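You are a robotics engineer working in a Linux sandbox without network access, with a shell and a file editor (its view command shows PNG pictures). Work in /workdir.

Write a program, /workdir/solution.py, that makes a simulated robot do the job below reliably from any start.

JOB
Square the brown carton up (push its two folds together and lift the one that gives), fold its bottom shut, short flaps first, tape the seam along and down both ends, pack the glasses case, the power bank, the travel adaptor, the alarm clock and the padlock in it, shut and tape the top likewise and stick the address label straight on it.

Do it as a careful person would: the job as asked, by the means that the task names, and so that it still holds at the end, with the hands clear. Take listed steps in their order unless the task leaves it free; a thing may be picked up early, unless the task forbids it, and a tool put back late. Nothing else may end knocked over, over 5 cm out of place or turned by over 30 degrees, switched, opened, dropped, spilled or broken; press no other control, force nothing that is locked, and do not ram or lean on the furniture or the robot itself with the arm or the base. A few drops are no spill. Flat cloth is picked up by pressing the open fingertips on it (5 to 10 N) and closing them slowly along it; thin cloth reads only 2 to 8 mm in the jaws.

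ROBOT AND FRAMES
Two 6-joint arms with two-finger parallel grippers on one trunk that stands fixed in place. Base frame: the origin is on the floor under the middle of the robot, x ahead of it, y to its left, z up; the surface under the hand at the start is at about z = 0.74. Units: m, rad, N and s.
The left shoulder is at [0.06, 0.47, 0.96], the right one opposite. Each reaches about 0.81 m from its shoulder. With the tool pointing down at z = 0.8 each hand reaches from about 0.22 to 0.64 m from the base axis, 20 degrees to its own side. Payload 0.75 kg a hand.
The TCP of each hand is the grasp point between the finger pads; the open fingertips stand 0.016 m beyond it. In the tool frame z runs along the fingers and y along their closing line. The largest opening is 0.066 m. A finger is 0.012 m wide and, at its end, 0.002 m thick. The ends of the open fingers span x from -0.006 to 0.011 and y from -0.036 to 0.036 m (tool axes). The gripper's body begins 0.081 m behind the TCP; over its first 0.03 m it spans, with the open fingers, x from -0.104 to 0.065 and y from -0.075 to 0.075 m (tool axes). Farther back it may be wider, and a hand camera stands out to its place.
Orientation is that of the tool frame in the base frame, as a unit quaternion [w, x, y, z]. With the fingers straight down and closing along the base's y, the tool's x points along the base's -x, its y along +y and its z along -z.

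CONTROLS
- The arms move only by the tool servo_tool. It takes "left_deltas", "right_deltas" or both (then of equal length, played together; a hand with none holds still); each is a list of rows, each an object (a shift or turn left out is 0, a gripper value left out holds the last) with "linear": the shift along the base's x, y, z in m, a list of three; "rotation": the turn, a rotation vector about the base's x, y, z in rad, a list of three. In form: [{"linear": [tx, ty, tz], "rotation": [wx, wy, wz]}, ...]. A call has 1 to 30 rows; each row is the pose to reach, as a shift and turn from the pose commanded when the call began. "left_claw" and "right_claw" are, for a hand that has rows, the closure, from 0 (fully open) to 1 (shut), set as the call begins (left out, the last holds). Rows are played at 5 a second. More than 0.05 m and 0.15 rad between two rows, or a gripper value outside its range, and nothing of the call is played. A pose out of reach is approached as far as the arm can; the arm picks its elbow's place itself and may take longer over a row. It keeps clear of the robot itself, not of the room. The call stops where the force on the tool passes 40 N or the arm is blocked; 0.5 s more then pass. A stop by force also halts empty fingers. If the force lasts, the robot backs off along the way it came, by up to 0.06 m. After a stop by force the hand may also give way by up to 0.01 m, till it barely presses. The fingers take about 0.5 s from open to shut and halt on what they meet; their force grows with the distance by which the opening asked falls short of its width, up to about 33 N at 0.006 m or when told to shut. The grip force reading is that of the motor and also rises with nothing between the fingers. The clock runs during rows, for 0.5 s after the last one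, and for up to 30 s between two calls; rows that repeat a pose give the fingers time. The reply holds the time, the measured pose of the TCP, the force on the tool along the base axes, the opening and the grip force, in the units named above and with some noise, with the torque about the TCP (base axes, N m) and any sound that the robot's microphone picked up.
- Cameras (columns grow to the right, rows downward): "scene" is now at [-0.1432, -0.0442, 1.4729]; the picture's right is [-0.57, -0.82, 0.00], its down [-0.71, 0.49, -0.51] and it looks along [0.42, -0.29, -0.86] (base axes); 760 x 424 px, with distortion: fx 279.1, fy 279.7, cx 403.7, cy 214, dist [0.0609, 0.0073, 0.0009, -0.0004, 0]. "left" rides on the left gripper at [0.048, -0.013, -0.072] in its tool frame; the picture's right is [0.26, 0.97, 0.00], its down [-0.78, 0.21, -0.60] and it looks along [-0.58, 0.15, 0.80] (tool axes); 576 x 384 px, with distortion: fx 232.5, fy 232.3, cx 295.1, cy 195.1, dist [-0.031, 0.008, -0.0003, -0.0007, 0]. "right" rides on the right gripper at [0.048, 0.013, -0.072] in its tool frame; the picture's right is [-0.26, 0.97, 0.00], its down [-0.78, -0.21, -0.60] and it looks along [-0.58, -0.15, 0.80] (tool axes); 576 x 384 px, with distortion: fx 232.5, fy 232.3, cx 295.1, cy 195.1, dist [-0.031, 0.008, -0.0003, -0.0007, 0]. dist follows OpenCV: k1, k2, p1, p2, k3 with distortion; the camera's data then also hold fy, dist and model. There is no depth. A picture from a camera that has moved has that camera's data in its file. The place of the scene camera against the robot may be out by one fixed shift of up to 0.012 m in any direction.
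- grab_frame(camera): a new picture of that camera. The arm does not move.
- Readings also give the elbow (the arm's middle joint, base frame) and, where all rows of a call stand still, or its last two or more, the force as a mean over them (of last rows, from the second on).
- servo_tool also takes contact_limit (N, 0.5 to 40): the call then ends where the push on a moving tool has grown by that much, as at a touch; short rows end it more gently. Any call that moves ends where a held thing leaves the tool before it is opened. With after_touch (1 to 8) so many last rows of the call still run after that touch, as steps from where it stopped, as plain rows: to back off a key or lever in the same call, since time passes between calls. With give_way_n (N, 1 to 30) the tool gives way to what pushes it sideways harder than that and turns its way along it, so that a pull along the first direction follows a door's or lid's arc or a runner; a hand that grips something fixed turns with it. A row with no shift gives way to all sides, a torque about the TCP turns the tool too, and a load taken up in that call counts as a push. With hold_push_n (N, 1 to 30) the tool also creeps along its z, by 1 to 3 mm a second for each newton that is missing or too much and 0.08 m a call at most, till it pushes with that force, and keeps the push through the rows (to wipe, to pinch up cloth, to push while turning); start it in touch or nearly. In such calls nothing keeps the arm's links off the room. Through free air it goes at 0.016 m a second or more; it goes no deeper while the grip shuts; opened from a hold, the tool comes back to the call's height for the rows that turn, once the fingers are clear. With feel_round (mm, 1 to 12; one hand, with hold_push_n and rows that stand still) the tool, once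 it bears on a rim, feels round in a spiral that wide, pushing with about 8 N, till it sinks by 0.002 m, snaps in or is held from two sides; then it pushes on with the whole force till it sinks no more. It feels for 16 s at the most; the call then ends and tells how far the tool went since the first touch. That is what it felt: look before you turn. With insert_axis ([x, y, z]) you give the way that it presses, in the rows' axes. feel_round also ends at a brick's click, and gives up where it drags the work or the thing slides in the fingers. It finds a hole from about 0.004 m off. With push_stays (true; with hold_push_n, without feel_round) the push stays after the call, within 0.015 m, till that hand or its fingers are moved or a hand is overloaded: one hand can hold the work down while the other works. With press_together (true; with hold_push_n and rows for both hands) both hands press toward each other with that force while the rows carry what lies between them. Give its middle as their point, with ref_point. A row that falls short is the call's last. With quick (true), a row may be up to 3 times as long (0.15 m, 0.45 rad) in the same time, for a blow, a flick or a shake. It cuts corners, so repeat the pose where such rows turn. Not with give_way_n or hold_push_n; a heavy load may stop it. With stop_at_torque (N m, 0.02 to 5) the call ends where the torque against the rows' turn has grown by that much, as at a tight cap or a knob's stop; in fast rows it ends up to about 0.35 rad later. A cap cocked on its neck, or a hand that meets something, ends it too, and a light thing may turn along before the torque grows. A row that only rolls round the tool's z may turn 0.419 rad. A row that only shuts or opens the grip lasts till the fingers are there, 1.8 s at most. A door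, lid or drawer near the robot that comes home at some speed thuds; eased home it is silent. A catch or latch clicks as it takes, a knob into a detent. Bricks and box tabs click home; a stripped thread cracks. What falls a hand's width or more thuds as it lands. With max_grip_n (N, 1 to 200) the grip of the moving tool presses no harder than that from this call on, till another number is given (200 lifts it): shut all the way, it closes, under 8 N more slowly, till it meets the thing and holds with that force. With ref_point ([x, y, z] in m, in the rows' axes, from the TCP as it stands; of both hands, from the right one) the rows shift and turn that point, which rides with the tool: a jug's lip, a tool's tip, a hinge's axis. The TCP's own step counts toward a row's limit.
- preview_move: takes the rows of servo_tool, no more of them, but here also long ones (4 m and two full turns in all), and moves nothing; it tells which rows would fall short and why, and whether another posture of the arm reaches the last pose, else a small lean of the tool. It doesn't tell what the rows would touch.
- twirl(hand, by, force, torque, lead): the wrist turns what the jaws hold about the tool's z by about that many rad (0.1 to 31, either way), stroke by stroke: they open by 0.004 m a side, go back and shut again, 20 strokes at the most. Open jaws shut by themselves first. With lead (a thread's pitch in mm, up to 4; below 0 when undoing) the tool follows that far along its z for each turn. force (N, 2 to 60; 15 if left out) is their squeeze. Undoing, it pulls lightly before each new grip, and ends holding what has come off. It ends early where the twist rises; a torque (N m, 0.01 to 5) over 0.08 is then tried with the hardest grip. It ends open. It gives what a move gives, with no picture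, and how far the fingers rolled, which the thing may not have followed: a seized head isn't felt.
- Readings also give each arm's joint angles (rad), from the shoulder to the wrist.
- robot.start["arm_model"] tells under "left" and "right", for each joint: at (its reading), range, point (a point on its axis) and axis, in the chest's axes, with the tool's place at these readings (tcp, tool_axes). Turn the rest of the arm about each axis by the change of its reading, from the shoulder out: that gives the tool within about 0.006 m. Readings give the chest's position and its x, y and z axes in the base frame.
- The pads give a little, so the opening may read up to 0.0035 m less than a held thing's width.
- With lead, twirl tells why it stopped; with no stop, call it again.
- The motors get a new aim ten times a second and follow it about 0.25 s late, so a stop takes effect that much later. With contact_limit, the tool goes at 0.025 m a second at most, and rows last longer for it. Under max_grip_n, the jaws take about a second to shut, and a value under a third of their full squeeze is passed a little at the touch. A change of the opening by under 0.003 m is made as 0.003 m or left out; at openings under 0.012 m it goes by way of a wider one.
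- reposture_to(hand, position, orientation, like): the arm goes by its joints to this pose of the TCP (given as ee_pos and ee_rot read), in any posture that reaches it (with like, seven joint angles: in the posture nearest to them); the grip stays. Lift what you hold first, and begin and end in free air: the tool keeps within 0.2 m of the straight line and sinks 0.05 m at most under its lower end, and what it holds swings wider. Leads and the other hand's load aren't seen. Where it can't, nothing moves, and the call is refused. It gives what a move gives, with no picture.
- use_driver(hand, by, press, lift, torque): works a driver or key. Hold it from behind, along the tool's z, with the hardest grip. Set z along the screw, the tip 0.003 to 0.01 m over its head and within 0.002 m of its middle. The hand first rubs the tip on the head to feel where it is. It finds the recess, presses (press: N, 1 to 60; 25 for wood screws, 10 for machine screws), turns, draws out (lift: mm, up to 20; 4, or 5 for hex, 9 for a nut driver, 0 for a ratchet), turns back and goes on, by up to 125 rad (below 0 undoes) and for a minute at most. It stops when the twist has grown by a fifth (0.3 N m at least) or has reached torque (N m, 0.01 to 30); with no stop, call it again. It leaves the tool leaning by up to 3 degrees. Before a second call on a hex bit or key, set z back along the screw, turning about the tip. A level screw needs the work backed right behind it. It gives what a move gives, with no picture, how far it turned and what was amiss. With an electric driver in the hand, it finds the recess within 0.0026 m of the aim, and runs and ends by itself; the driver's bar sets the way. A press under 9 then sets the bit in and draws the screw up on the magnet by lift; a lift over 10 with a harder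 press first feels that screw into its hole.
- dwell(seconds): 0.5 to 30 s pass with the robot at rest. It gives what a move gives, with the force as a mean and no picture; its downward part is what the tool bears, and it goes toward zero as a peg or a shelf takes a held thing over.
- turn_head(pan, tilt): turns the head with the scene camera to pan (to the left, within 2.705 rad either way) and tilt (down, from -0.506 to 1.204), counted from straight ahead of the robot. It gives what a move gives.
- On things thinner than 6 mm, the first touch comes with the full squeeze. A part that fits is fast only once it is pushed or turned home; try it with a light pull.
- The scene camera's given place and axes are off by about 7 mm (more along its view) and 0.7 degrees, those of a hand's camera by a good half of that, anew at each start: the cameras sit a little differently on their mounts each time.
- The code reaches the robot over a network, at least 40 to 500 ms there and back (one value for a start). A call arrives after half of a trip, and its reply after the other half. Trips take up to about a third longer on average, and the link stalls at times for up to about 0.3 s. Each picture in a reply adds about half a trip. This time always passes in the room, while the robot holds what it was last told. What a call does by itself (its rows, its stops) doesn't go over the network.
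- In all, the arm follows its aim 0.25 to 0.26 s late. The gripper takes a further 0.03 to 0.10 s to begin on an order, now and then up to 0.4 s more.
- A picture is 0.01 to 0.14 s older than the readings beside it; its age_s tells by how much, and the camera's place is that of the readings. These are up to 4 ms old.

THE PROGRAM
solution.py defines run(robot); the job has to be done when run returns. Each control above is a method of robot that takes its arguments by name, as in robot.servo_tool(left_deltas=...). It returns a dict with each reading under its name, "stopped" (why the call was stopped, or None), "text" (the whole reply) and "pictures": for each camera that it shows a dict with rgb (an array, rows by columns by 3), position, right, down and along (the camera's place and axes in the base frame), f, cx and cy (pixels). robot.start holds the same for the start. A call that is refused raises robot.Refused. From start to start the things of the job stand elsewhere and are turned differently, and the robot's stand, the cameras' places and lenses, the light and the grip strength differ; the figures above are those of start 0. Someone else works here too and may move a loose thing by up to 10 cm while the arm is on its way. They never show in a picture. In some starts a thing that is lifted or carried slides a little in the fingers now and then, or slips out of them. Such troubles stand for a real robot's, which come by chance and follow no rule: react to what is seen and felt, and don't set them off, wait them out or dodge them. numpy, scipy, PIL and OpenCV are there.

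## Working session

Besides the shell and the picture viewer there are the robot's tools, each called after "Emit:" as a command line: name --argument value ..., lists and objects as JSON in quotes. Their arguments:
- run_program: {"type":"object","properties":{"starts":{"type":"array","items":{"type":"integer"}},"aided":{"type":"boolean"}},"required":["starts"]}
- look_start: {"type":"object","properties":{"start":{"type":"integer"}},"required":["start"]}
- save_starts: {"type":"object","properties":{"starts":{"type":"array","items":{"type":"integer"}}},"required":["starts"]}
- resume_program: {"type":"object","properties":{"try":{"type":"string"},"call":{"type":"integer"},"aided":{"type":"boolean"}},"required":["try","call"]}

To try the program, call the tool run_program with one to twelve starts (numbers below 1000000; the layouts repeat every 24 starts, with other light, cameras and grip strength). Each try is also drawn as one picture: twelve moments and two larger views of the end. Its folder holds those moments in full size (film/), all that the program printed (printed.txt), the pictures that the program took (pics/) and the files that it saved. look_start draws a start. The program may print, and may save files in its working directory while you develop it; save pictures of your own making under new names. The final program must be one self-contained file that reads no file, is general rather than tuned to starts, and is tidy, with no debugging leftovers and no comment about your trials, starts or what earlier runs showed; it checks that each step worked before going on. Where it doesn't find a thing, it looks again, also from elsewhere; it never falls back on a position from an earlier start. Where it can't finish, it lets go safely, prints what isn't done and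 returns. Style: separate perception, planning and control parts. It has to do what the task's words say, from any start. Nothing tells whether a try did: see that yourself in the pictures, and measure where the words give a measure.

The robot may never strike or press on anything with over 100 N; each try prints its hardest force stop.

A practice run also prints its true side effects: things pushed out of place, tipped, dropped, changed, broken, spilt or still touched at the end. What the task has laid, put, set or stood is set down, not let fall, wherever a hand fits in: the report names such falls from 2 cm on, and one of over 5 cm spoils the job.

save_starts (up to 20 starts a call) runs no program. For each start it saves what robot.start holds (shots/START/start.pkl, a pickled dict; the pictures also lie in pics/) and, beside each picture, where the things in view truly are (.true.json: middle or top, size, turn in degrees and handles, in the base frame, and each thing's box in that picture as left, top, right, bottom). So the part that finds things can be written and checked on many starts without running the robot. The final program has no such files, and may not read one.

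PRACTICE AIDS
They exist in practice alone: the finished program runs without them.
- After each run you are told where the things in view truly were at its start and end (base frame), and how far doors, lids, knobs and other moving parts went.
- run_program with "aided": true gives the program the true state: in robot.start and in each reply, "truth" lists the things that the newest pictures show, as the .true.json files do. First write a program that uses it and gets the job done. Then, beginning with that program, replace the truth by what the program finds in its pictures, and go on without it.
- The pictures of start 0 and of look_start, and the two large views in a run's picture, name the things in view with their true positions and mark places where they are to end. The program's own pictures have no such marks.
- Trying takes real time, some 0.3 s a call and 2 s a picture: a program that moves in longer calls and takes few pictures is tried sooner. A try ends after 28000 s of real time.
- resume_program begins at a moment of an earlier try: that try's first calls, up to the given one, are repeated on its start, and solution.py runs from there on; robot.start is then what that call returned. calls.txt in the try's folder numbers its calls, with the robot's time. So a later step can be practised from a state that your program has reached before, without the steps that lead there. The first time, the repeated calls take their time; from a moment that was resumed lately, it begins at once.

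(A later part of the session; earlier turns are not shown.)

```bash
cd /workdir; cat src/42_motions.py src/44_sites.py src/46_moving_items.py
```

```text
# ======================================================================== planning: the hands' poses
#
# These poses are given in the carton's frame: x (W) points away from the robot, y (U) to the left along the seam.
# `end` is +1 for the left short side and -1 for the right; `side` is +1 for the far long side and -1 for the near.

END_OF = {'left': 1, 'right': -1}

# the tube's shear, the push that brings its folds together, and the push down on the fold that rises
SQUARING = ((2, 18, 0), (8, 18, 0), (14, 15, 1), (25, 10, 1.5), (45, 6, 2), (60, 6, 4), (75, 6, 7), (90, 4, 4),
            (105, 5, 6), (116, 3, 7))
# the carton's turn about U and the height of its middle, to stand it up and to turn it over
STANDING_UP = ((0, 0.86), (25, 0.905), (50, 0.925), (75, 0.912), (90, 0.897), (90, 0.883))
TURNING_OVER = ((0, 0.897), (20, 0.928), (45, 0.938), (70, 0.932), (100, 0.905), (130, 0.888), (155, 0.865),
                (180, 0.83), (180, 0.805), (180, 0.792))
# The roller's u and height over the top, the gun's tilt, and its push along U and up: at the places where the tape is
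# pressed on, one after the other, and on the ways through the air that lead to the first place of each face.
TAPE_PLACES = np.array([(-0.1405, -0.036, 50, 5, 0), (-0.1405, -0.011, 47, 5, 0.5)]
                       + [(u, 0.012, np.interp(u, (-0.115, -0.09, 0.02, 0.06, 0.115), (3, -6, -12, -18, -34)), 1.2, -4.5)
                          for u in np.clip(np.linspace(-0.118, 0.118, 12), -0.115, 0.115)]
                       + [(0.1405, -0.013, -63, -6, 0), (0.1405, -0.037, -63, -6, -1)])
TAPE_LEADS = {0: ((-0.16, 0.035, 35, 0, 0), (-0.16, -0.036, 50, 0, 0), (-0.146, -0.036, 50, 0, 0)),
              2: ((-0.145, 0, 40, 0, 1), (-0.141, 0.021, 25, 0, 0), (-0.116, 0.021, 6, 0.5, 0)),
              14: ((0.124, 0.02, -45, 0, 0), (0.148, 0.017, -58, 0, 0), (0.148, -0.012, -63, 0, 0))}
# each item's lane (far or near) and u in the carton, the end that the hand's camera faces, and the hand's tilt
PLACES = {'glasses case': (-1, -0.043, -1, 0), 'power bank': (1, -0.068, -1, 8), 'travel adaptor': (1, 0.012, 1, 0),
          'alarm clock': (-1, 0.066, 1, 9), 'padlock': (1, 0.066, 1, 9)}
GUN_GRIP = vec(-0.037, -0.017, -0.007)         # where the TCP lies in the gun's frame
GUN_LEAN, GUN_DROOP = 44, 50                   # the hand's lean toward the handle as it takes the gun, and once it hangs


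def on_flat_carton(side, frame, gap=0.0):
    """An open hand pressed on the flat carton, leaning toward its shoulder."""
    point = vec(-0.04, 0.06, 0.75 + gap) if side == 'left' else vec(-0.02, -0.17, 0.752 + gap)
    return tip_at(point, tool(heading(frame.world(point) - SHOULDER[side]) - frame.yaw, 45 if side == 'left' else 70))


def at_low_fold(back=0.0):
    """The left fingertips on the table against the flat carton's left fold."""
    return tip_at(vec(-0.02, 0.1255 + back, TABLE_Z + 0.002), tool(-68, 51, -90))


LEFT_ASIDE = shifted(at_low_fold(0.08), 0.02 * Z)


def at_rising_fold(shear, back=0.0):
    """The right fingers overhanging the fold that rises."""
    point = vec(0, -0.1215 - 0.1965 * cos(shear) - back, 0.737 + 0.1965 * sin(shear))
    return tip_at(point, tool(90, np.interp(shear, (20, 70, 90, 130), (85, 120, 112, 95))), vec(-0.006, 0, 0.016))


def raising_fold(shear):
    """Past square the left hand's rail holds the wall back, so that the tube's foot slides to the right."""
    return at_rising_fold(shear, 0.12 * np.tan(rad(max(shear - 88, 0))))


def beside_lying(shear, end, gap=0.0):
    return shifted(standing_up(0, 0.84, end, gap), -0.125 / np.tan(rad(shear)) * Y)


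def standing_up(angle, z, end, gap=0.0):
    """An open hand on a short wall of the tube, which has been turned up by an angle."""
    T = turn(Y, angle)
    return tip_at(z * Z + T @ vec(0, end * (HALF_U + gap), 0.025), T @ tool(-90 * end, 0, 90 * (end > 0)))


def turning_over(angle, z, end, gap=0.0):
    """An open hand on a short wall; it comes from above before the turn and after it."""
    pitch = np.interp(angle, (0, 45, 120, 180), (-22, 0, 0, 25))
    return tip_at(vec(0, end * (HALF_U + BOARD / 2 + gap), z), turn(Y, 180 - angle) @ tool(-90 * end, pitch))


def beside_standing(top, end, gap=0.0):
    """An open hand on a short wall of the standing carton. The pads grip only with their end or their +x edge."""
    return tip_at(vec(0, end * (HALF_U + BOARD / 2 + gap), top - 0.02), tool(-90, 0) if end > 0 else tool(90, 28, 180))


def flap_axes(outward, angle):
    """The directions along a flap that is folded in by an angle, and out of its outer face."""
    return cos(angle) * Z - sin(angle) * outward, cos(angle) * outward + sin(angle) * Z


def on_short_flap(end, angle, top, gap=0.0):
    along, out = flap_axes(end * Y, angle)
    point = vec(0, end * HALF_U, top - 1.5 * BOARD) + 0.06 * along + (0.005 + gap) * out
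    return tip_at(point, tool(-90 * end, np.interp(angle, (100, 125), (29 if end > 0 else 42, 53))))


def fork(top, height, u=0.0):
    """The open right hand over the gap between the short flaps, with a fingertip for each."""
    return tip_at(vec(-0.005, u, top - BOARD + height), tool(0, 76))


def on_long_flap(side, angle, top, radius, u, gap):
    along, out = flap_axes(side * X, angle)
    return vec(side * HALF_W, u, top - BOARD / 2) + radius * along + gap * out


def pinching(side, angle, top, u=0.103):
    """The left hand's hold on a long flap's left corner."""
    return tip_at(on_long_flap(side, angle, top, 0.08, u, 0), turn(Y, -side * angle) @ tool(-90, 12))


def pressing_near_flap(angle, top, gap=0.0):
    return tip_at(on_long_flap(-1, angle, top, 0.06, -0.02, 0.005 + gap), tool(0, 60))


def straddling(angle, top, gap=0.0):
    """The open left hand's far finger on the far flap; at 90 degrees it has a finger on each side of the seam."""
    point = on_long_flap(1, angle, top, np.interp(angle, (40, 90), (0.075, 0.066)), 0.052, 0.005 + gap)
    return tip_at(point - 0.0335 * X, tool(-90, 20))


def anchoring(top, gap=0.0):
    """The left hand on the far left corner, out of the gun's way."""
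    return tip_at(vec(0.088, 0.112, top + 0.002 + gap), tool(-116, 18))


def grasping(yaw, pitch, lean=0, back=0.0):
    """A hold on an item, in the item's frame; the jaws close across its length if yaw is 0 or 180."""
    R = turn(Z, yaw) @ turn(X, lean) @ tool(0, pitch)
    point, _ = tip_at((TABLE_Z + 0.003 + 0.02 * abs(sin(lean))) * Z, R, vec(0.0037, 0, 0.016 * sin(pitch)))
    return point * (0, 0, 1) - (0.0037 * R[:, 0]) * (1, 1, 0) + back * unit(Z - R[:, 2]), R


def stowing(name):
    """The right hand's way from over the open carton down to an item's place; it leans to keep off the flaps."""
    lane, u, end, tilt = PLACES[name]
    R = turn(Y, -15 * lane) @ turn(X, tilt * end) @ tool(-90 * end, 90)
    entry = vec(0.024 * lane, end * (0.02 + 0.09 * sin(tilt)), FLOOR)
    point = vec(0.046 * lane, u, FLOOR + 0.028 + ITEMS[name].length / 4 * sin(tilt)) - 0.0037 * R[:, 0]
    return [(entry + 0.245 * Z, R), (entry + 0.08 * Z, R), (point + 0.045 * Z, R), (point, R)]


def gun_in_hand(lean):
    """The hand's axes in the gun's frame."""
    return tool(0, 90 - lean, 180)


def at_gun(lean=GUN_LEAN, back=0.0):
    """The hold on the gun that lies on the table, in its frame."""
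    R = gun_in_hand(lean)
    return GUN_GRIP + GUN_Z * Z + back * unit(1.5 * Z - R[:, 2]), R


def taping(u, height, tilt, top, lean=GUN_DROOP):
    """The pose that puts the gun's roller over the seam's line."""
    ahead = sin(tilt) * Y - cos(tilt) * Z
    gun = np.column_stack([ahead, np.cross(-X, ahead), -X])
    return vec(0, u, top + height) + gun @ (GUN_GRIP - ROLLER), gun @ gun_in_hand(lean)


def taping_way(top):
    return [taping(*step[:3], top) for number, place in enumerate(TAPE_PLACES) for step in (*TAPE_LEADS.get(number, ()), place)]


def gun_balls():
    """Balls that fill the held gun, in the tool frame."""
    balls = np.array([(0.04, 0.011, 0, 0.053), (0.105, -0.03, 0, 0.028), (0.135, -0.04, 0, 0.02), (-0.02, -0.017, 0, 0.022),
                      (-0.06, -0.017, 0, 0.02), (-0.1, -0.017, 0, 0.02), (-0.135, -0.017, 0, 0.02)])
    return np.c_[(balls[:, :3] - GUN_GRIP) @ gun_in_hand(GUN_DROOP), balls[:, 3]]


# ======================================================================== planning: where the carton is worked on

class Stage:
    """What one stage of the work needs: the hands' motions, and room and table for the carton, in its frame."""

    def __init__(self, motions, body, feet):
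        self.motions = [(side, *stacked(filled_in(poses, 0.04, 0.16))) for side, poses in motions]
        self.body, self.feet = body, np.array([(w, u, TABLE_Z) for w, u in feet])

    def __add__(self, other):
        both = Stage([], np.r_[self.body, other.body], np.r_[self.feet, other.feet][:, :2])
        both.motions = self.motions + other.motions
        return both

    def rate(self, sites, table, blocks, floor=-0.5):
        """For sites (x, y, yaw), how well the stage can be done there: 1 is amply, 0 barely."""
        R, origin = about(2, rad(sites[:, 2])), np.c_[sites[:, :2], np.zeros(len(sites))]
        feet = origin[:, None] + self.feet @ R.swapaxes(1, 2)
        score = -Block(BASE, table[:2], table[2:4], (0, 2)).distance(feet).max(1) / 0.02
        live = score > floor
        body = origin[live, None] + self.body @ R[live].swapaxes(1, 2)
        score[live] = np.minimum(score[live], np.min([block.distance(body).min(1) for block in blocks], 0) / 0.02)
        for clear in (False, True):
            for side, p, axes in self.motions:
                live = score > floor
                room, paths = best_postures(side, origin[live, None] + p @ R[live].swapaxes(1, 2), R[live, None] @ axes)
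                rating = clearance(side, paths, hand_balls(), blocks).min(1) / 0.015 if clear else room / 0.15
                score[live] = np.minimum(score[live], rating)
        return score

    def swept(self, site):
        """Balls (x, y, z, radius) that the carton and the arms pass through at a site."""
        balls = [np.c_[site.world(self.body), np.full(len(self.body), 0.015)]]
        for side, p, axes in self.motions:
            centres, radii = arm_balls(side, best_postures(side, site.world(p), site.R @ axes)[1], hand_balls())
            balls.append(np.c_[centres.reshape(-1, 3), np.tile(radii, len(centres))])
        return np.concatenate(balls)


def slab(w, u, z, step=0.03):
    """Points that fill a level rectangle."""
    ws, us = (np.linspace(low, high, int((high - low) / step) + 2) for low, high in (w, u))
    return np.array([(a, b, z) for a in ws for b in us])


FOOTPRINT = slab((-0.102, 0.102), (-0.129, 0.129), TABLE_Z + 0.01)
FLAT_PRINT = slab((-0.148, 0.148), (-0.32, 0.13), TABLE_Z + 0.01)
STANDING_FEET = ((-0.06, -0.12), (-0.06, 0.12))


def squaring_stage():
    rising = [at_rising_fold(2, 0.02)] + [raising_fold(shear) for shear, _, _ in SQUARING] + [at_rising_fold(140, 0.06)]
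    motions = [('left', [shifted(at_low_fold(0.02), 0.04 * Z), at_low_fold(), LEFT_ASIDE]), ('right', rising)]
    motions += [(side, [shifted(standing_up(*step, end), -0.06 * Y) for step in ((0, 0.84),) + STANDING_UP[:2]])
                for side, end in END_OF.items()]
    return Stage(motions, FLAT_PRINT, ((-0.06, -0.32), (-0.06, 0.14)))


def standing_up_stage():
    return Stage([(side, [standing_up(*step, end) for step in STANDING_UP] + [standing_up(*STANDING_UP[-1], end, 0.03)])
                  for side, end in END_OF.items()], FOOTPRINT, STANDING_FEET)


def closing_stage(top):
    motions = [(side, [on_short_flap(end, 0, top, 0.03)] + [on_short_flap(end, angle, top) for angle in (0, 60, most)])
               for side, end, most in (('left', 1, 100), ('right', -1, 118))]
    motions += [('left', [pinching(side, 0, top, 0.15)] + [pinching(side, angle, top) for angle in (0, 40, 78)])
                for side in (1, -1)]
    return Stage(motions + [('right', [fork(top, 0.1), fork(top, 0)])], FOOTPRINT, ((-0.07, -0.11), (-0.07, 0.11)))


def taping_stage(top):
    return Stage([('right', taping_way(top) + [taping(0.15, -0.05, -35, top)]), ('left', [anchoring(top)]),
                  ('right', [pressing_near_flap(40, top, 0.04), pressing_near_flap(90, top)]),
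                  ('left', [shifted(straddling(37, top, 0.02), 0.06 * Y), straddling(37, top), straddling(90, top)])],
                 FOOTPRINT, ((-0.09, 0), (-0.03, 0.06)) if top == HIGH_TOP else ((-0.05, -0.02), (-0.04, 0.06)))


def turning_stage():
    return Stage([(side, [turning_over(*TURNING_OVER[0], end, 0.03)] + [turning_over(*step, end) for step in TURNING_OVER])
                  for side, end in END_OF.items()], FOOTPRINT, STANDING_FEET)


def packing_stage():
    return Stage([('right', stowing(name)) for name in ITEMS], FOOTPRINT, STANDING_FEET)


SITES = np.stack(np.meshgrid(np.arange(0.3, 0.58, 0.01), np.arange(-0.42, -0.05, 0.015), np.arange(-10, 55, 4)), -1)


def choose_site(stage, table, blocks, near):
    """The best site for a stage, also if the carton is a little off it; among ample ones, the nearest to a frame."""
    sites = SITES.reshape(-1, 3)
    for floor in (0.3, -0.5, -9):
        score = np.maximum(stage.rate(sites, table, blocks, floor), floor).reshape(SITES.shape[:-1])
        if score.max() > floor + 0.5:
            break
    merit = np.minimum(score, 1) + np.minimum(minimum_filter(score, 3), 0.7)
    return Frame(*sites[np.argmax(merit.ravel() - 2 * norm((sites - near.numbers) * (1, 1, 0.003), axis=1))])


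def plan_sites(table, blocks, flat):
    """For each stage of the work, the stage and a site that is near to the neighbouring stage's."""
    right_of_middle = Frame(0.42, -0.27, 25)
    plan = {}
    for name, stage, near in (('tape bottom', taping_stage(HIGH_TOP), right_of_middle),
                              ('shut bottom', closing_stage(HIGH_TOP), 'tape bottom'),
                              ('stand up', standing_up_stage(), 'shut bottom'), ('square', squaring_stage(), flat),
                              ('turn over', turning_stage(), 'tape bottom'),
                              ('pack', turning_stage() + packing_stage(), Frame(0.42, -0.3, 12)),
                              ('tape top', taping_stage(LOW_TOP), right_of_middle),
                              ('shut top', closing_stage(LOW_TOP), 'tape top')):
        plan[name] = stage, choose_site(stage, table, blocks, plan[near][1] if near in plan else near)
    return plan


def frames_between(a, b, count):
    ends = np.array([a.numbers, (b.x, b.y, a.yaw + wrap(b.yaw - a.yaw))])
    return [Frame(*values) for values in np.linspace(*ends, count)]


def plan_slide(start, goal, body, table, blocks):
    """Frames along which a carton with these body points slides past the blocks."""
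    halfway = frames_between(start, goal, 3)[1]

    def way(bend):
        middle = Frame(*(halfway.numbers + bend))
        return frames_between(start, middle, 4) + frames_between(middle, goal, 4)[1:]

    def merit(bend):
        points = np.array([frame.world(body) for frame in way(bend)[1:]])
        room = min(min(block.distance(points).min() for block in blocks), halfway.x + bend[0] - table[0] - 0.05)
        return min(room, 0.02) - 0.05 * norm(bend * (1, 1, 0.003))

    swing = wrap(goal.yaw - start.yaw) / 2
    return way(max(np.array(list(product((0, -0.025, -0.05), (0, -0.03, 0.03), (0, -swing, swing)))), key=merit))


# ======================================================================== planning: moving items about

SPOTS = np.array(list(product(np.arange(0.24, 0.63, 0.02), np.arange(-1.04, 0.46, 0.02), range(0, 360, 30))))
Carry = namedtuple('Carry', 'merit side hold spot')


def holds(name, for_packing=False):
    """The ways to hold an item, as (yaw, pitch, lean), the plainest first."""
    yaws = (0, 180) if ITEMS[name].length > 1.5 * ITEMS[name].width or name == 'padlock' else (0, 90, 180, 270)
    if for_packing:
        return [(yaw, 90, 0) for yaw in yaws if name != 'padlock' or yaw == 180]
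    return sorted(product(yaws, (90, 75, 60, 45, 105, 120), (0, -12, 12)), key=awkwardness)


def awkwardness(hold):
    return abs(hold[1] - 90) / 200 + abs(hold[2]) / 50


def holding_stage(side, name, hold):
    block = item_block(name, BASE)
    body = slab(*np.c_[block.centre - block.half, block.centre + block.half][:2], TABLE_Z + 0.01, 0.05)
    return Stage([(side, [grasping(*hold, 0.07), grasping(*hold)])], body, body[:, :2])


def rate_holds(side, name, options, spots, table, blocks):
    """For each spot, the rating of the best of these holds."""
    return np.max([holding_stage(side, name, hold).rate(spots, table, blocks, 0) for hold in options], 0)


def rate_hold_here(side, name, hold, frame, fixed, loose):
    """How well an item can be taken where it lies; the fingers may brush the loose things beside it."""
    p, R = stacked(frame.poses([grasping(*hold, 0.07), grasping(*hold, 0.03), grasping(*hold)]))
    room, path = best_postures(side, p, R)
    brush = clearance(side, path, hand_balls(ITEMS[name].width + 0.01), loose + fixed).min()
    return min(room / 0.15, clearance(side, path, hand_balls(), fixed).min() / 0.005, 1) + min(brush, 0.003) / 0.015 - 0.2


def out_of_the_way(name, spots, swept):
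    """Which spots keep an item clear of the balls that the work sweeps through."""
    item = ITEMS[name]
    low = swept[swept[:, 2] - swept[:, 3] < TABLE_Z + item.height + 0.015]
    body = holding_stage('left', name, holds(name)[0]).body
    points = np.c_[spots[:, :2], np.zeros(len(spots))][:, None] + body @ about(2, rad(spots[:, 2])).swapaxes(1, 2)
    distance, nearest = KDTree(low[:, :2]).query(points[..., :2])
    return (distance - low[nearest, 3]).min(1) > 0.015


def plan_carry(name, frame, worth, table, fixed, loose):
    """The best way to bring an item to one of SPOTS, whose worth is given for each hand; None if there is none."""
    best = Carry(0, None, None, None)
    for side, values in worth.items():
        spots, values = SPOTS[values > 0], values[values > 0]
        here = [(rate_hold_here(side, name, hold, frame, fixed, loose), hold) for hold in holds(name)]
        here = sorted((entry for entry in here if entry[0] > -0.3), key=lambda entry: awkwardness(entry[1]) - entry[0])
        for rating, hold in here[:10] if len(spots) else ():
            there = holding_stage(side, name, hold).rate(spots, table, fixed + loose, 0.3)
            way = norm(spots[:, :2] - frame.numbers[:2], axis=1) + np.abs(wrap(spots[:, 2] - frame.yaw)) / 1000
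            merit = np.where(there > 0.3, values + rating + np.minimum(there, 1) - awkwardness(hold) - way, 0)
            if merit.max() > best.merit:
                best = Carry(merit.max(), side, hold, Frame(*spots[merit.argmax()]))
    return best if best.side else None


def plan_move(name, frame, wanted, table, fixed, loose):
    """A carry to a spot that is wanted, or else to one from which the other hand can go on."""
    carry = plan_carry(name, frame, dict.fromkeys(SIDES, wanted), table, fixed, loose)
    if carry is None:
        plain = [hold for hold in holds(name) if hold[1] in (90, 60) and not hold[2]]
        worth = {side: 3.0 * (rate_holds(other, name, plain, SPOTS, table, fixed + loose) > 0.7)
                 for side, other in (SIDES, SIDES[::-1])}
        carry = plan_carry(name, frame, worth, table, fixed, loose)
    if carry is None:
        raise Trouble(f'there is no way to move the {name}')
    return carry


def calibration_postures(side, target, view, now, blocks, count=7):
    """Postures, as different as may be, from which this view's camera sees a point on the table."""
    p0, R0 = forward(side, view.reading)
    eye, ray = R0.T @ (view.told[0] - p0), R0.T @ view.told[1] @ unit(vec(0, -0.15, 1))
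    head, pitch, roll, distance = np.random.default_rng(1).uniform((-180, 5, -180, 0.2), (180, 100, 180, 0.42), (6000, 4)).T
    R = about(2, rad(head)) @ about(1, rad(90 + pitch)) @ about(2, rad(roll))
    p = target - (R @ ray) * distance[:, None] - R @ eye
    keep = (p[:, 2] > 0.89) & (p[:, 2] < 1.1) & (p[:, 0] > 0.25) & ((R @ ray)[:, 2] < -0.55)
    q = inverse(side, p[keep], R[keep]).reshape(-1, 6)
    q = q[(slack(q[:, None]) > 0.2) & (clearance(side, q, hand_balls(), blocks) > 0.04)]
    if len(q) < count:
        raise Trouble(f'the {side} camera gets no good view of the table')
    weights = vec(1, 2, 2, 1, 1, 0.4)
    chosen = [norm((q - now) * weights, axis=1).argmin()]
    while len(chosen) < count:
        chosen.append(norm((q[:, None] - q[chosen]) * weights, axis=-1).min(1).argmax())
    tour = [now]
    while chosen:
        tour.append(q[chosen.pop(np.abs(q[chosen] - tour[-1]).sum(1).argmin())])
    return tour[1:]
```

```bash
cd /workdir; cat src/50_control.py src/55_bench.py
```

```text
# ======================================================================== control

ROW_TIME = 0.2
FORCE_STEP = 2.5                       # most that a push changes from row to row
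HOME = {'left': vec(-0.1, -0.5, 1.9, 0, 1.5, 0), 'right': vec(-0.1, -0.5, 1.9, 0, 1.5, 0)}
AWAY = vec(-0.9, -0.8, 2.15, 0, 1.45, 0)


class Stopped(Trouble):
    """A move ended early: the arm met something, or what it held left the fingers."""


class Arm:
    """One arm's state. Poses and postures here are true ones, not readings."""

    def __init__(self, side):
        self.side = side
        self.offsets = np.zeros(6)     # true joint angles minus their readings
        self.mount = np.zeros(6)       # turn and shift of the hand camera on its mount
        self.push, self.pushing = ZERO, ZERO       # the force wanted, and how far it is built up
        self.push_point = FINGERTIP
        self.load = None               # mass, and its place in the tool frame
        self.held = np.zeros((0, 4))   # balls that fill what the hand holds
        self.taken = None              # the name of that thing, its frame on the table and the pose of the grasp
        self.direction = np.zeros(6)   # the way that each joint last moved

    def read(self, reply):
        self.reading = np.delete(reply[self.side + '_joint angles'], 2)
        self.read_position = vec(*reply[self.side + '_ee_pos'])
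        self.opening = reply[self.side + '_opening']

    @property
    def pose(self):
        p, R = forward(self.side, self.reading + self.offsets)
        return p + self.read_position - forward(self.side, self.reading)[0], R

    @property
    def aim(self):
        return forward(self.side, self.posture)

    @property
    def balls(self):
        return np.r_[hand_balls(self.opening), self.held]

    def command_for(self, q):
        """The joint command at which the soft joints settle on q, with the load and the push."""
        weight = own_weight(self.side, q)
        p, R = forward(self.side, q)
        loads = [(p + R @ self.push_point, self.pushing, 6)]
        if self.load:
            loads.append((p + R @ self.load[1], 9.81 * self.load[0] * Z, 6))
        friction = 0.00085 * vec(2, 5 + 1.3 * abs(weight[1]), 3 + 1.3 * abs(weight[2]), 3, 3, 3)
        return q - self.offsets - SAG * weight + GIVE * joint_torques(self.side, q, loads) + friction * self.direction

    def step_to(self, q):
        """Advance by one row; gives the pose to command."""
        self.direction = np.clip(self.direction + (q - self.posture) / 0.003, -1, 1)
        change = self.push - self.pushing
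        self.pushing = self.pushing + change * min(1, FORCE_STEP / (norm(change) + 1e-9))
        self.posture = q
        return forward(self.side, self.command_for(q))

    def recalibrate(self, offsets, mount):
        self.posture = self.posture + offsets - self.offsets
        self.offsets, self.mount = offsets, mount

    def empty(self):
        self.held, self.taken, self.load, self.push_point = self.held[:0], None, None, FINGERTIP

    def settle(self):
        """Take the present place for the aim, as after a stop."""
        self.push, self.pushing, self.direction = ZERO, ZERO, np.zeros(6)
        self.posture = self.reading + self.offsets
        self.commanded = forward(self.side, self.command_for(self.posture))


class Rig:
    """Moves the two arms and takes pictures."""

    def __init__(self, robot):
        self.robot = robot
        self.arms = {side: Arm(side) for side in SIDES}
        self.left, self.right = self.arms['left'], self.arms['right']
        self.blocks = {'table': Block(BASE, (0, 2), (-2, 2), (0, TABLE_Z))}
        self.scene_error = np.zeros(6)
        self.sounds = []
        for arm in self.arms.values():
            arm.read(robot.start)
            arm.settle()

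    def call(self, control, **arguments):
        try:
            reply = getattr(self.robot, control)(**arguments)
        except self.robot.Refused as refusal:
            raise Trouble(f'{control} was refused: {refusal}') from refusal
        if 'left_ee_pos' in reply:
            for arm in self.arms.values():
                arm.read(reply)
        for line in reply['text'].splitlines():
            if line.startswith('heard:'):
                self.sounds += line[len('heard:'):].replace(',', ' ').split()
        return reply

    def heard(self, sound):
        """How often this was heard since the last time of asking for it."""
        count = self.sounds.count(sound)
        self.sounds = [other for other in self.sounds if other != sound]
        return count

    def look(self, camera='scene'):
        picture = self.call('grab_frame', camera=camera)['pictures'][camera]
        if camera == 'scene':
            return View(picture).correct(self.scene_error)
        arm = self.arms[camera]
        return View(picture, arm).correct(arm.mount, arm.offsets)

    def wait(self, seconds):
        self.call('dwell', seconds=seconds)

    def reposture(self, side, q):
        """Go by the joints; this also makes the commanded pose known exactly."""
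        arm = self.arms[side]
        arm.commanded = p, R = arm.step_to(q)
        x, y, z, w = Rotation.from_matrix(R).as_quat()
        reply = self.call('reposture_to', hand=side, position=p.tolist(), orientation=[w, x, y, z],
                          like=np.insert(arm.command_for(q), 2, 0).tolist())
        if reply['stopped']:
            arm.settle()
            raise Stopped(reply['stopped'])

    def play(self, paths, claws=None, **options):
        """Play one posture a row for each side in paths, and more rows while a push builds up."""
        arms = [self.arms[side] for side in paths]
        ramp = max(norm(arm.push - arm.pushing) for arm in arms) / FORCE_STEP
        rows = [[arm.commanded for arm in arms]]
        for i in range(max(int(np.ceil(ramp - 1e-6)), *map(len, paths.values()))):
            steps = list(zip(rows[-1], [arm.step_to(path[min(i, len(path) - 1)]) for arm, path in zip(arms, paths.values())]))
            parts = max(int(separation(a, b, 0.048, 0.145)) + 1 for a, b in steps)
            rows += zip(*[between(a, b, np.arange(1, parts + 1) / parts) for a, b in steps])
        for first in range(1, len(rows), 30):
            arguments = {side + '_claw': float(closure) for side, closure in (claws or {}).items()}
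            for arm, poses in zip(arms, zip(*rows[first:first + 30])):
                arguments[arm.side + '_deltas'] = [{'linear': (p - arm.commanded[0]).tolist(),
                                                    'rotation': rotvec_of(R @ arm.commanded[1].T).tolist()}
                                                   for p, R in poses]
                arm.commanded = poses[-1]
            stopped = self.call('servo_tool', **arguments, **options)['stopped']
            if stopped:
                for arm in arms:
                    arm.settle()
                raise Stopped(stopped)

    def move(self, speed=0.15, turn_speed=0.55, claws=None, **goals):
        """Straight moves of one hand or both together, each through a pose or a list of poses."""
        ways = {side: [self.arms[side].aim] + (goal if isinstance(goal, list) else [goal])
                for side, goal in goals.items()}
        legs = max(map(len, ways.values())) - 1
        ways = {side: way + way[-1:] * (legs + 1 - len(way)) for side, way in ways.items()}
        times = np.cumsum([0] + [1e-4 + max(separation(*way[i:i + 2], speed, turn_speed) for way in ways.values())
                                 for i in range(legs)])
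        rows = np.linspace(0, times[-1], int(times[-1] / ROW_TIME) + 2)[1:]
        progress = np.minimum(np.interp(rows, times, np.arange(legs + 1)), legs - 1e-9)
        paths = {}
        for side, way in ways.items():
            poses = [between(way[int(s)], way[int(s) + 1], [s % 1])[0] for s in progress]
            paths[side] = follow(inverse(side, *stacked(poses)), self.arms[side].posture)
            if slack(np.r_[[self.arms[side].posture], paths[side]]) < -0.4:
                raise Trouble(f'the {side} arm cannot follow a move')
        self.play(paths, claws)

    def hold(self, rows=1, claws=None, sides=SIDES, **options):
        """Stand still for some rows, while a push changes or the jaws move."""
        self.play({side: [self.arms[side].posture] * rows for side in sides}, claws, **options)

    def grip(self, side, closure, rows=4, **options):
        self.hold(rows, {side: closure}, [side], **options)

    def press(self, rows=1, claws=None, **pushes):
        """Stand still while the hands come to push with these forces."""
        for side, push in pushes.items():
            self.arms[side].push = push
        self.hold(rows, claws, list(pushes))

    def back_off(self, side):
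        """Draw the fingers back and up, as far as the arm allows."""
        p, R = self.arms[side].aim
        for way in (0.04 * Z - 0.04 * R[:, 2], 0.02 * Z - 0.03 * R[:, 2], 0.04 * Z):
            if slack(follow(inverse(side, *stacked(filled_in([(p, R), (p + way, R)]))), self.arms[side].posture)) > -0.1:
                return self.move(0.08, **{side: (p + way, R)})

    def reaches(self, side, poses):
        return best_postures(side, *stacked(filled_in(poses)))[0] > 0.05

    def gap(self, side, ignore=()):
        """A function from postures to their clearance in the room as it is now."""
        other = self.arms[SIDES[side == 'left']]
        blocks = ROBOT_BODY + [block for name, block in self.blocks.items() if name not in ignore]
        balls = arm_balls(other.side, other.posture, other.balls)
        return lambda q: clearance(side, q, self.arms[side].balls, blocks, balls)

    def travel(self, side, goal, then=(), claw=None, pace=1.0, margin=0.025):
        """Go round everything to a posture, or to a pose in the posture that suits the poses after it."""
        arm = self.arms[side]
        if isinstance(goal, tuple):
            room, path = best_postures(side, *stacked(filled_in([goal, *then])), arm.posture)
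            if room < -0.15:
                raise Trouble(f'the {side} arm does not reach')
            goal = path[0]
        route = plan_route(arm.posture, goal, self.gap(side), margin)
        rows = []
        for a, b in zip(route, route[1:]):
            p, R = forward(side, a + np.linspace(0, 1, 41)[:, None] * (b - a))
            steps = np.maximum(norm(np.diff(p, axis=0), axis=1) / 0.04,
                               norm(rotvec_of(R[1:] @ R[:-1].transpose(0, 2, 1)), axis=1) / 0.12)
            steps = np.cumsum(np.r_[0, np.maximum(steps, np.abs(b - a).max() / 40 / 0.2) / pace + 1e-6])
            marks = np.linspace(0, steps[-1], int(steps[-1]) + 2)[1:]
            rows += [a + f * (b - a) for f in np.interp(marks, steps, np.linspace(0, 1, 41))] + [b]
        self.play({side: rows[:-1]}, None if claw is None else {side: claw})
        if np.abs(arm.reading + arm.offsets - goal).max() > 0.4:
            self.reposture(side, goal)


# ======================================================================== what is known of the bench

class Bench:
    """Keeps track of the table and the things on it from pictures, and tells the rig what is in its way."""

    def __init__(self, rig):
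        self.rig = rig
        self.tints = {}                # how each camera renders the table top
        self.table = None
        self.places = {}               # the frames of the carton, the gun, the label and the items on the table

    def look(self, camera='scene'):
        view = self.rig.look(camera)
        if camera not in self.tints:
            self.tints[camera] = table_colour([view])
        view.table_colour = self.tints[camera]
        return view

    def note(self, name, frame, solids=None):
        """Record where a thing is; None if it has left the table. The carton's size comes from its solids."""
        if name == 'carton':
            corners = frame.local(np.concatenate(solids))
            blocks = {name: Block(frame, *np.c_[corners.min(0), corners.max(0)])}
        else:
            shape = {'gun': gun_blocks, 'label': lambda f: {'feeder': feeder_block(f)}}
            blocks = shape.get(name, lambda f: {name: item_block(name, f)})(frame or BASE)
        self.places[name] = frame
        self.rig.blocks.update(blocks)
        if frame is None:
            for key in blocks:
                del self.rig.blocks[key]

    def blocks(self, *without):
        return ROBOT_BODY + [block for name, block in self.rig.blocks.items() if name not in ('table', *without)]

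    def fixed_blocks(self):
        return self.blocks('carton', *ITEMS)

    def area(self, near=None, reach=0.14):
        """The part of the table that is searched: all in front of the card, or what lies round a frame."""
        whole = vec(self.table[0] + 0.005, 0.78, self.table[2] + 0.01, self.table[3] - 0.005)
        if near is None:
            return whole
        return np.clip(vec(near.x - reach, near.x + reach, near.y - reach, near.y + reach), whole[[0, 0, 2, 2]], whole[[1, 1, 3, 3]])

    def find(self, name, view, near=None):
        if name == 'gun':
            return find_gun(view, self.area(near, 0.3))
        if name == 'label':
            return find_label(view, LABEL_Z, self.area(near, 0.2))
        return find_item(view, name, self.area(near, 0.11 + ITEMS[name].length / 2))

    def survey(self, view):
        """Note everything in a picture of the bench as it is set out; gives the names of what it does not show."""
        found = {name: self.find(name, view) for name in ('gun', 'label', *ITEMS)}
        found['carton'] = find_flat_carton(view, self.table)
        for name, frame in found.items():
            if frame:
                self.note(name, frame, lying_carton(frame, 2))
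        card = found['label'] and find_card(view, self.table, found['label'])
        if card:
            self.rig.blocks['card'] = card
        return [name for name in found if name not in self.places]

    def calibrate(self, scene, hands):
        """Correct the arms and cameras by these pictures; whether the result agrees with them."""
        for side, views in hands.items():
            self.tints[side] = table_colour(views)
            for view in views:
                view.table_colour = self.tints[side]
        things = {name: (self.places[name], item_solid(name)[None], ITEM_LOOKS[name][0], is_dark) for name in ITEMS}
        things['label'] = self.places['label'], label_solid(LABEL_Z)[None], either(is_white, is_green), is_purple
        things['carton'] = self.places['carton'], np.array(lying_carton(BASE, 2)), is_board, is_dark
        calibration = Calibration(scene, hands, self.table, things)
        if calibration.solve() < 0.65:
            return False
        self.table, self.rig.scene_error = calibration.values['table'], calibration.values['scene']
        for side in hands:
            self.rig.arms[side].recalibrate(calibration.values[side, 'offsets'], calibration.values[side, 'mount'])
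        return True

    def fit_carton(self, shape, guess, spread, cameras=('scene',), **options):
        """Fit shape(frame, *rest) from a guess (x, y, yaw, *rest) and note it; gives frame, rest and share."""
        views = [self.look(camera) for camera in cameras]
        guesses = np.atleast_2d(guess)
        values, share = max((fit(views, lambda v: shape(Frame(*v[:3]), *v[3:]), guess, spread, is_board, **options)
                             for guess in guesses), key=lambda result: result[1])
        frame = Frame(*values[:3])
        if share > 0.3:
            self.note('carton', frame, shape(frame, *values[3:]))
        return frame, values[3:], share
```

```bash
cd /workdir; cat src/60_job.py src/62_erecting.py
```

```text
# ======================================================================== the job: getting ready, moving things

class Preparation:
    """The first steps: look round, calibrate, and make room for the carton."""

    def __init__(self, robot):
        self.rig = Rig(robot)
        self.bench = Bench(self.rig)
        self.plan = {}                 # for each stage of the work, the stage and its site
        self.origins = {}              # where the gun and the label's feeder stood at first

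    @property
    def carton(self):
        return self.bench.places['carton']

    def attempt(self, step, *arguments, tries=3):
        """Do a step; after trouble, let go and do it again. Every step begins by looking at how things stand."""
        for tries_left in reversed(range(tries)):
            try:
                return step(*arguments)
            except Trouble as trouble:
                print(f'{step.__name__}: {trouble}')
                self.let_go()
                if not tries_left:
                    raise

    def let_go(self):
        """Stop pushing, put back what the hands hold and take them clear."""
        rig = self.rig
        rig.press(left=ZERO, right=ZERO)
        for side, arm in rig.arms.items():
            if arm.opening < 0.008:
                arm.empty()
            if arm.taken:
                self.set_down(side, *arm.taken)
            else:
                rig.grip(side, max(0.8 - arm.opening / MAX_OPENING, 0), max_grip_n=200)
                rig.back_off(side)
            rig.reposture(side, arm.posture)
        self.withdraw()

    def withdraw(self, *sides):
        """Take the hands out of the scene camera's view."""
        for side in sides or SIDES:
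            self.rig.travel(side, AWAY, claw=0)

    def look_round(self):
        rig, bench = self.rig, self.bench
        rig.blocks.update(unknown=Block(BASE, (0, 2), (-2, 2), (0, 0.84)), card=Block(BASE, (0.66, 2), (-2, 2), (0, 1.02)))
        for side, arm in rig.arms.items():
            rig.reposture(side, arm.posture - vec(0, 0.08, 0, 0, 0, 0))
        self.withdraw()
        for pan, tilt in ((-0.25, 0.85), (0.1, 0.95), (-0.6, 0.9), (-0.25, 0.85)):
            rig.call('turn_head', pan=pan, tilt=tilt)
            view = bench.look()
            if bench.table is None:
                bench.table = find_table(view)
            missing = bench.survey(view)
            if not missing and pan == -0.25:
                del rig.blocks['unknown']
                return
        raise Trouble('not found: ' + ', '.join(missing))

    def calibrate(self):
        rig, bench = self.rig, self.bench
        scene = bench.look()
        bench.survey(scene)
        items = np.mean([bench.places[name].at(0, 0, TABLE_Z) for name in ITEMS], 0)
        targets = {'left': (items + self.carton.at(0, 0.1, TABLE_Z)) / 2, 'right': self.carton.at(0, 0, TABLE_Z)}
        rig.blocks['unknown'] = Block(BASE, (0, 2), (-2, 2), (0, 0.82))
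        hands = {side: [] for side in SIDES}
        for side, arm in rig.arms.items():
            for posture in calibration_postures(side, targets[side], rig.look(side), arm.posture, bench.blocks()):
                rig.travel(side, posture)
                hands[side].append(rig.look(side))
            self.withdraw(side)
        del rig.blocks['unknown']
        if not bench.calibrate(scene, hands):
            raise Trouble('the cameras do not agree')
        bench.survey(bench.look())
        self.origins = {name: bench.places[name] for name in ('gun', 'label')}
        self.plan = plan_sites(bench.table, bench.fixed_blocks(), self.carton)

    def relocate(self, *names):
        """Look for things with the arms out of the way, first round the place where each was last."""
        self.withdraw()
        view = self.bench.look()
        for name in names:
            frame = self.bench.find(name, view, self.bench.places[name]) or self.bench.find(name, view)
            if frame is None:
                raise Trouble(f'the {name} is not to be seen')
            self.bench.note(name, frame)

    def take(self, side, name, hold):
        """Look at an item from close by, grasp it and lift it a little."""
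        rig, bench, arm = self.rig, self.bench, self.rig.arms[side]
        frame, width = bench.places[name], ITEMS[name].width
        symmetry = 360 / len(holds(name, True))
        rig.travel(side, frame.pose(grasping(*hold, 0.07)), [frame.pose(grasping(*hold))], claw=0)
        for _ in range(3):
            seen = bench.find(name, bench.look(side), frame)
            if seen is None:
                raise Trouble(f'the {name} is not under the hand')
            seen = Frame(seen.x, seen.y, frame.yaw + wrap(seen.yaw - frame.yaw, symmetry))
            bench.note(name, seen)
            (distance, angle), frame = frame.gap(seen), seen
            if distance > 0.03 or angle > 35:
                raise Trouble(f'the {name} is not where it was')
            rig.move(**{side: frame.pose(grasping(*hold, 0.05))}, claws={side: max(1 - (width + 0.016) / MAX_OPENING, 0)})
            if distance < 0.006 and angle < 6:
                break
        grasp = frame.pose(grasping(*hold))
        rig.move(0.05, **{side: grasp})
        rig.grip(side, 1, 5, max_grip_n=200)
        if not width - 0.018 < arm.opening < MAX_OPENING - 0.003:
            raise Trouble(f'the fingers missed the {name}')
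        block = item_block(name, frame)
        points = frame.world(np.array([(w, 0, TABLE_Z + 0.025) for w in block.centre[0] + vec(-1, 0, 1) * (block.half[0] - 0.02)]))
        arm.held = np.c_[(points - grasp[0]) @ grasp[1], np.full(3, 0.025)]
        arm.taken = name, frame, grasp
        bench.note(name, None)
        rig.move(0.08, **{side: shifted(grasp, 0.055 * Z)})

    def release(self, side):
        arm = self.rig.arms[side]
        if arm.opening < 0.008:
            raise Trouble(f'the {arm.taken[0]} slipped out')
        self.rig.grip(side, max(1 - (arm.opening + 0.016) / MAX_OPENING, 0))
        arm.empty()

    def set_down(self, side, name, frame, grasp):
        """Put what a hand holds on the table."""
        self.rig.travel(side, shifted(grasp, 0.05 * Z), [grasp], margin=0.01)
        self.rig.move(0.06, **{side: grasp})
        self.release(side)
        self.bench.note(name, frame)
        self.rig.move(0.1, **{side: shifted(grasp, 0.06 * unit(Z - grasp[1][:, 2]))})

    def carry(self, name, wanted):
        """Bring an item to one of the spots that are wanted, or at least to the other hand."""
        rig, bench = self.rig, self.bench
        loose = [block for other, block in rig.blocks.items() if other in ITEMS and other != name]
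        _, side, hold, spot = plan_move(name, bench.places[name], wanted, bench.table, bench.blocks(*ITEMS), loose)
        self.withdraw(SIDES[side == 'left'])
        self.take(side, name, hold)
        self.set_down(side, name, spot, spot.pose(grasping(*hold)))

    def for_packing(self, name, spots, carton):
        """Which spots let the right hand take an item for packing while the carton stands open in this frame."""
        blocks = self.bench.blocks('carton', name) + [Block(carton, (-0.105, 0.105), (-0.132, 0.132), (0, 0.945))]
        return rate_holds('right', name, holds(name, True), spots, self.bench.table, blocks) > 0.7

    def flat_slide(self):
        return plan_slide(self.carton, self.plan['square'][1], FLAT_PRINT, self.bench.table, self.bench.fixed_blocks())

    def make_room(self):
        """Move the items that lie where the carton or the arms will pass, the easiest first."""
        bench = self.bench
        self.relocate(*ITEMS)
        swept = [stage.swept(site) for stage, site in self.plan.values()]
        swept += [np.c_[frame.world(FLAT_PRINT), np.full(len(FLAT_PRINT), 0.01)] for frame in self.flat_slide()]
        swept = np.concatenate(swept)
        for _ in range(4 * len(ITEMS)):
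            in_the_way = [name for name in ITEMS if not out_of_the_way(name, bench.places[name].numbers[None], swept)[0]]
            if not in_the_way:
                return
            name = max(in_the_way, key=self.ease)
            plain = [hold for hold in holds(name) if hold[1] in (90, 60) and not hold[2]]
            by_left = rate_holds('left', name, plain, SPOTS, bench.table, bench.blocks(name)) > 0.7
            wanted = np.maximum(3.0 * by_left, 4.0 * self.for_packing(name, SPOTS, self.plan['pack'][1]))
            self.carry(name, wanted * out_of_the_way(name, SPOTS, swept + (0, 0, 0, 0.01)))
        raise Trouble('items stay in the way')

    def ease(self, name):
        """How easily an item can be taken; those on the left come first, since the others are handed across."""
        frame, loose = self.bench.places[name], [self.rig.blocks[other] for other in ITEMS if other != name]
        return frame.y + max(rate_hold_here(side, name, hold, frame, self.bench.blocks(*ITEMS), loose) - awkwardness(hold)
                             for side in SIDES for hold in holds(name))


# ======================================================================== the job: erecting the carton

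class Erecting(Preparation):
    """From the flat carton to a square tube that stands on the flaps of its top."""

    def suits(self, stage, enough=0.5):
        """Whether the carton lies well enough for a stage of the work."""
        stage, site = self.plan[stage]
        here, best = stage.rate(np.array([self.carton.numbers, site.numbers]), self.bench.table, self.bench.fixed_blocks(), -9)
        return here > min(enough, best - 0.3)

    def find_lying(self, shears=(2, 20, 40, 60, 80, 100, 125), slides=(0, -0.03)):
        """Look at the lying tube; gives its shear."""
        guesses = [(*self.carton.moved(u=u).numbers, shear) for shear in shears for u in slides]
        _, (shear,), share = self.bench.fit_carton(lying_carton, guesses, (0.02, 0.02, 6, 12), reaches=(16, 10, 6, 3, 2))
        if share < 0.3:
            raise Trouble('the carton is not to be made out')
        return shear

    def find_flat(self):
        self.withdraw()
        frame = find_flat_carton(self.bench.look(), self.bench.table)
        if frame is None:
            raise Trouble('the flat carton is not to be seen')
        self.bench.note('carton', frame, lying_carton(frame, 2))

    def slide_flat(self):
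        """Slide the flat carton to where both hands can work on its folds."""
        rig = self.rig
        for _ in range(5):
            self.find_flat()
            if self.suits('square', 0.7):
                return
            frames = self.flat_slide()
            ways = {side: [frame.pose(on_flat_carton(side, frames[0])) for frame in frames] for side in SIDES}
            ways = {side: way for side, way in ways.items() if side == 'right' or rig.reaches(side, way)}
            for side, way in ways.items():
                rig.travel(side, shifted(way[0], 0.04 * Z), way, claw=0)
            rig.move(0.05, **{side: way[0] for side, way in ways.items()})
            rig.press(**dict.fromkeys(ways, -12 / len(ways) * Z))
            for side, way in ways.items():
                rig.arms[side].push = rig.arms[side].push + 4 / len(ways) * unit(way[-1][0] - way[0][0])
            rig.move(0.06, 0.25, **ways)
            rig.press(**dict.fromkeys(ways, ZERO))
            self.bench.note('carton', frames[-1], lying_carton(frames[-1], 2))
            rig.move(0.1, **{side: shifted(way[-1], 0.05 * Z) for side, way in ways.items()})
        raise Trouble('the flat carton does not slide into place')

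    def square(self):
        """Open the tube, and bend it past square until its creases have given enough for it to stay open."""
        effort = 1.0
        for _ in range(5):
            self.withdraw()
            shear = self.find_lying()
            if shear > 80:
                return
            if shear > 50 and not self.suits('square', 0):
                self.shift(self.plan['square'][1], partial(beside_lying, shear))
            elif self.raise_fold(shear, effort):
                self.overbend()
            else:
                effort += 0.15
        raise Trouble('the carton does not stay square')

    def raise_fold(self, shear, effort):
        """Push the folds together and lift the one that gives; whether the tube opened."""
        rig, frame = self.rig, self.carton
        steps = [(shear, np.interp(shear, *np.array(SQUARING).T[:2]), 0)] + [step for step in SQUARING if step[0] > shear + 3]
        rising = frame.poses(raising_fold(step[0]) for step in steps)
        low, outside, beside = frame.poses([at_low_fold(), at_low_fold(0.02), at_rising_fold(shear, 0.02)])
        rig.travel('right', shifted(beside, 0.04 * Z), rising, claw=1)
        rig.travel('left', shifted(outside, 0.04 * Z), [low], claw=1)
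        rig.left.push = -3 * Z
        rig.move(0.05, left=outside, right=beside)
        rig.move(0.03, left=low, right=rising[0])
        for (angle, together, down), last in zip(steps, steps[:1] + steps):
            together *= effort if angle < 20 else 1
            rig.left.push, rig.right.push = -together * frame.U - 3 * Z, together * frame.U - down * Z
            rig.move(0.05, left=low, right=frame.poses(raising_fold(a) for a in np.linspace(last[0], angle, 4)[1:]))
            if angle == 25 and self.find_lying((2, angle)) < 12:
                self.let_go()
                return False
        rig.left.push = ZERO
        rig.move(0.04, left=frame.pose(LEFT_ASIDE))
        return True

    def overbend(self):
        """Hold the tube far past square while its creases give, and let it come back slowly."""
        rig = self.rig
        self.find_lying((110, 125), (-0.03, -0.06))
        frame = self.carton
        rig.right.push = 2 * frame.U - 7 * Z
        rig.move(0.03, right=frame.poses(at_rising_fold(angle) for angle in (125, 132, 139)))
        rig.wait(20)
        rig.right.push = -2 * Z
        rig.move(0.025, right=frame.poses(at_rising_fold(angle) for angle in (130, 120, 110)))
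        rig.right.push = ZERO
        rig.move(0.015, right=frame.poses([at_rising_fold(100), at_rising_fold(90), at_rising_fold(90, 0.04)]))
        rig.move(0.08, right=shifted(rig.right.aim, 0.03 * Z))
        self.bench.note('carton', frame, lying_carton(frame, 60) + lying_carton(frame, 105))

    def shift(self, goal, hold):
        """Slide the carton to a frame between the open hands, whose poses are hold(end, gap)."""
        rig, bench = self.rig, self.bench
        frames = plan_slide(self.carton, goal, FOOTPRINT, bench.table, bench.fixed_blocks())
        self.squeeze(frames, [hold] * len(frames), 7)
        rig.blocks['carton'].frame = bench.places['carton'] = goal

    def squeeze(self, frames, holds, force, lift=0.0, first=None):
        """Take the carton between the open hands and carry it through frames, each with its hold(end, gap)."""
        rig, first = self.rig, first or holds[0]
        ways = {side: [frame.pose(hold(end, 0)) for frame, hold in zip(frames, holds)] for side, end in END_OF.items()}
        for side, end in END_OF.items():
            rig.travel(side, frames[0].pose(first(end, 0.035)), ways[side], claw=0)
        rig.move(0.04, **{side: frames[0].pose(first(end, 0)) for side, end in END_OF.items()})
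        rig.press(**{side: lift * Z - force * end * frames[0].U for side, end in END_OF.items()})
        for number, frame in enumerate(frames):
            rig.left.push, rig.right.push = lift * Z - force * frame.U, lift * Z + force * frame.U
            rig.move(0.05, **{side: way[number] for side, way in ways.items()})
        rig.press(left=ZERO, right=ZERO)
        rig.move(0.04, **{side: frames[-1].pose(holds[-1](end, 0.035)) for side, end in END_OF.items()})

    def stand_up(self):
        """Squeeze the square tube between the open hands and turn it onto its end."""
        self.withdraw()
        shear = self.find_lying()
        frames = frames_between(self.carton.moved(u=-0.12 * cos(shear)), self.plan['stand up'][1], 4)
        holds = [partial(standing_up, *step) for step in STANDING_UP]
        self.squeeze(frames[:1] + frames + frames[-1:], holds, 10, 0.6, partial(standing_up, 0, 0.84))
        self.bench.note('carton', frames[-1], standing_carton(frames[-1], HIGH_TOP))
```

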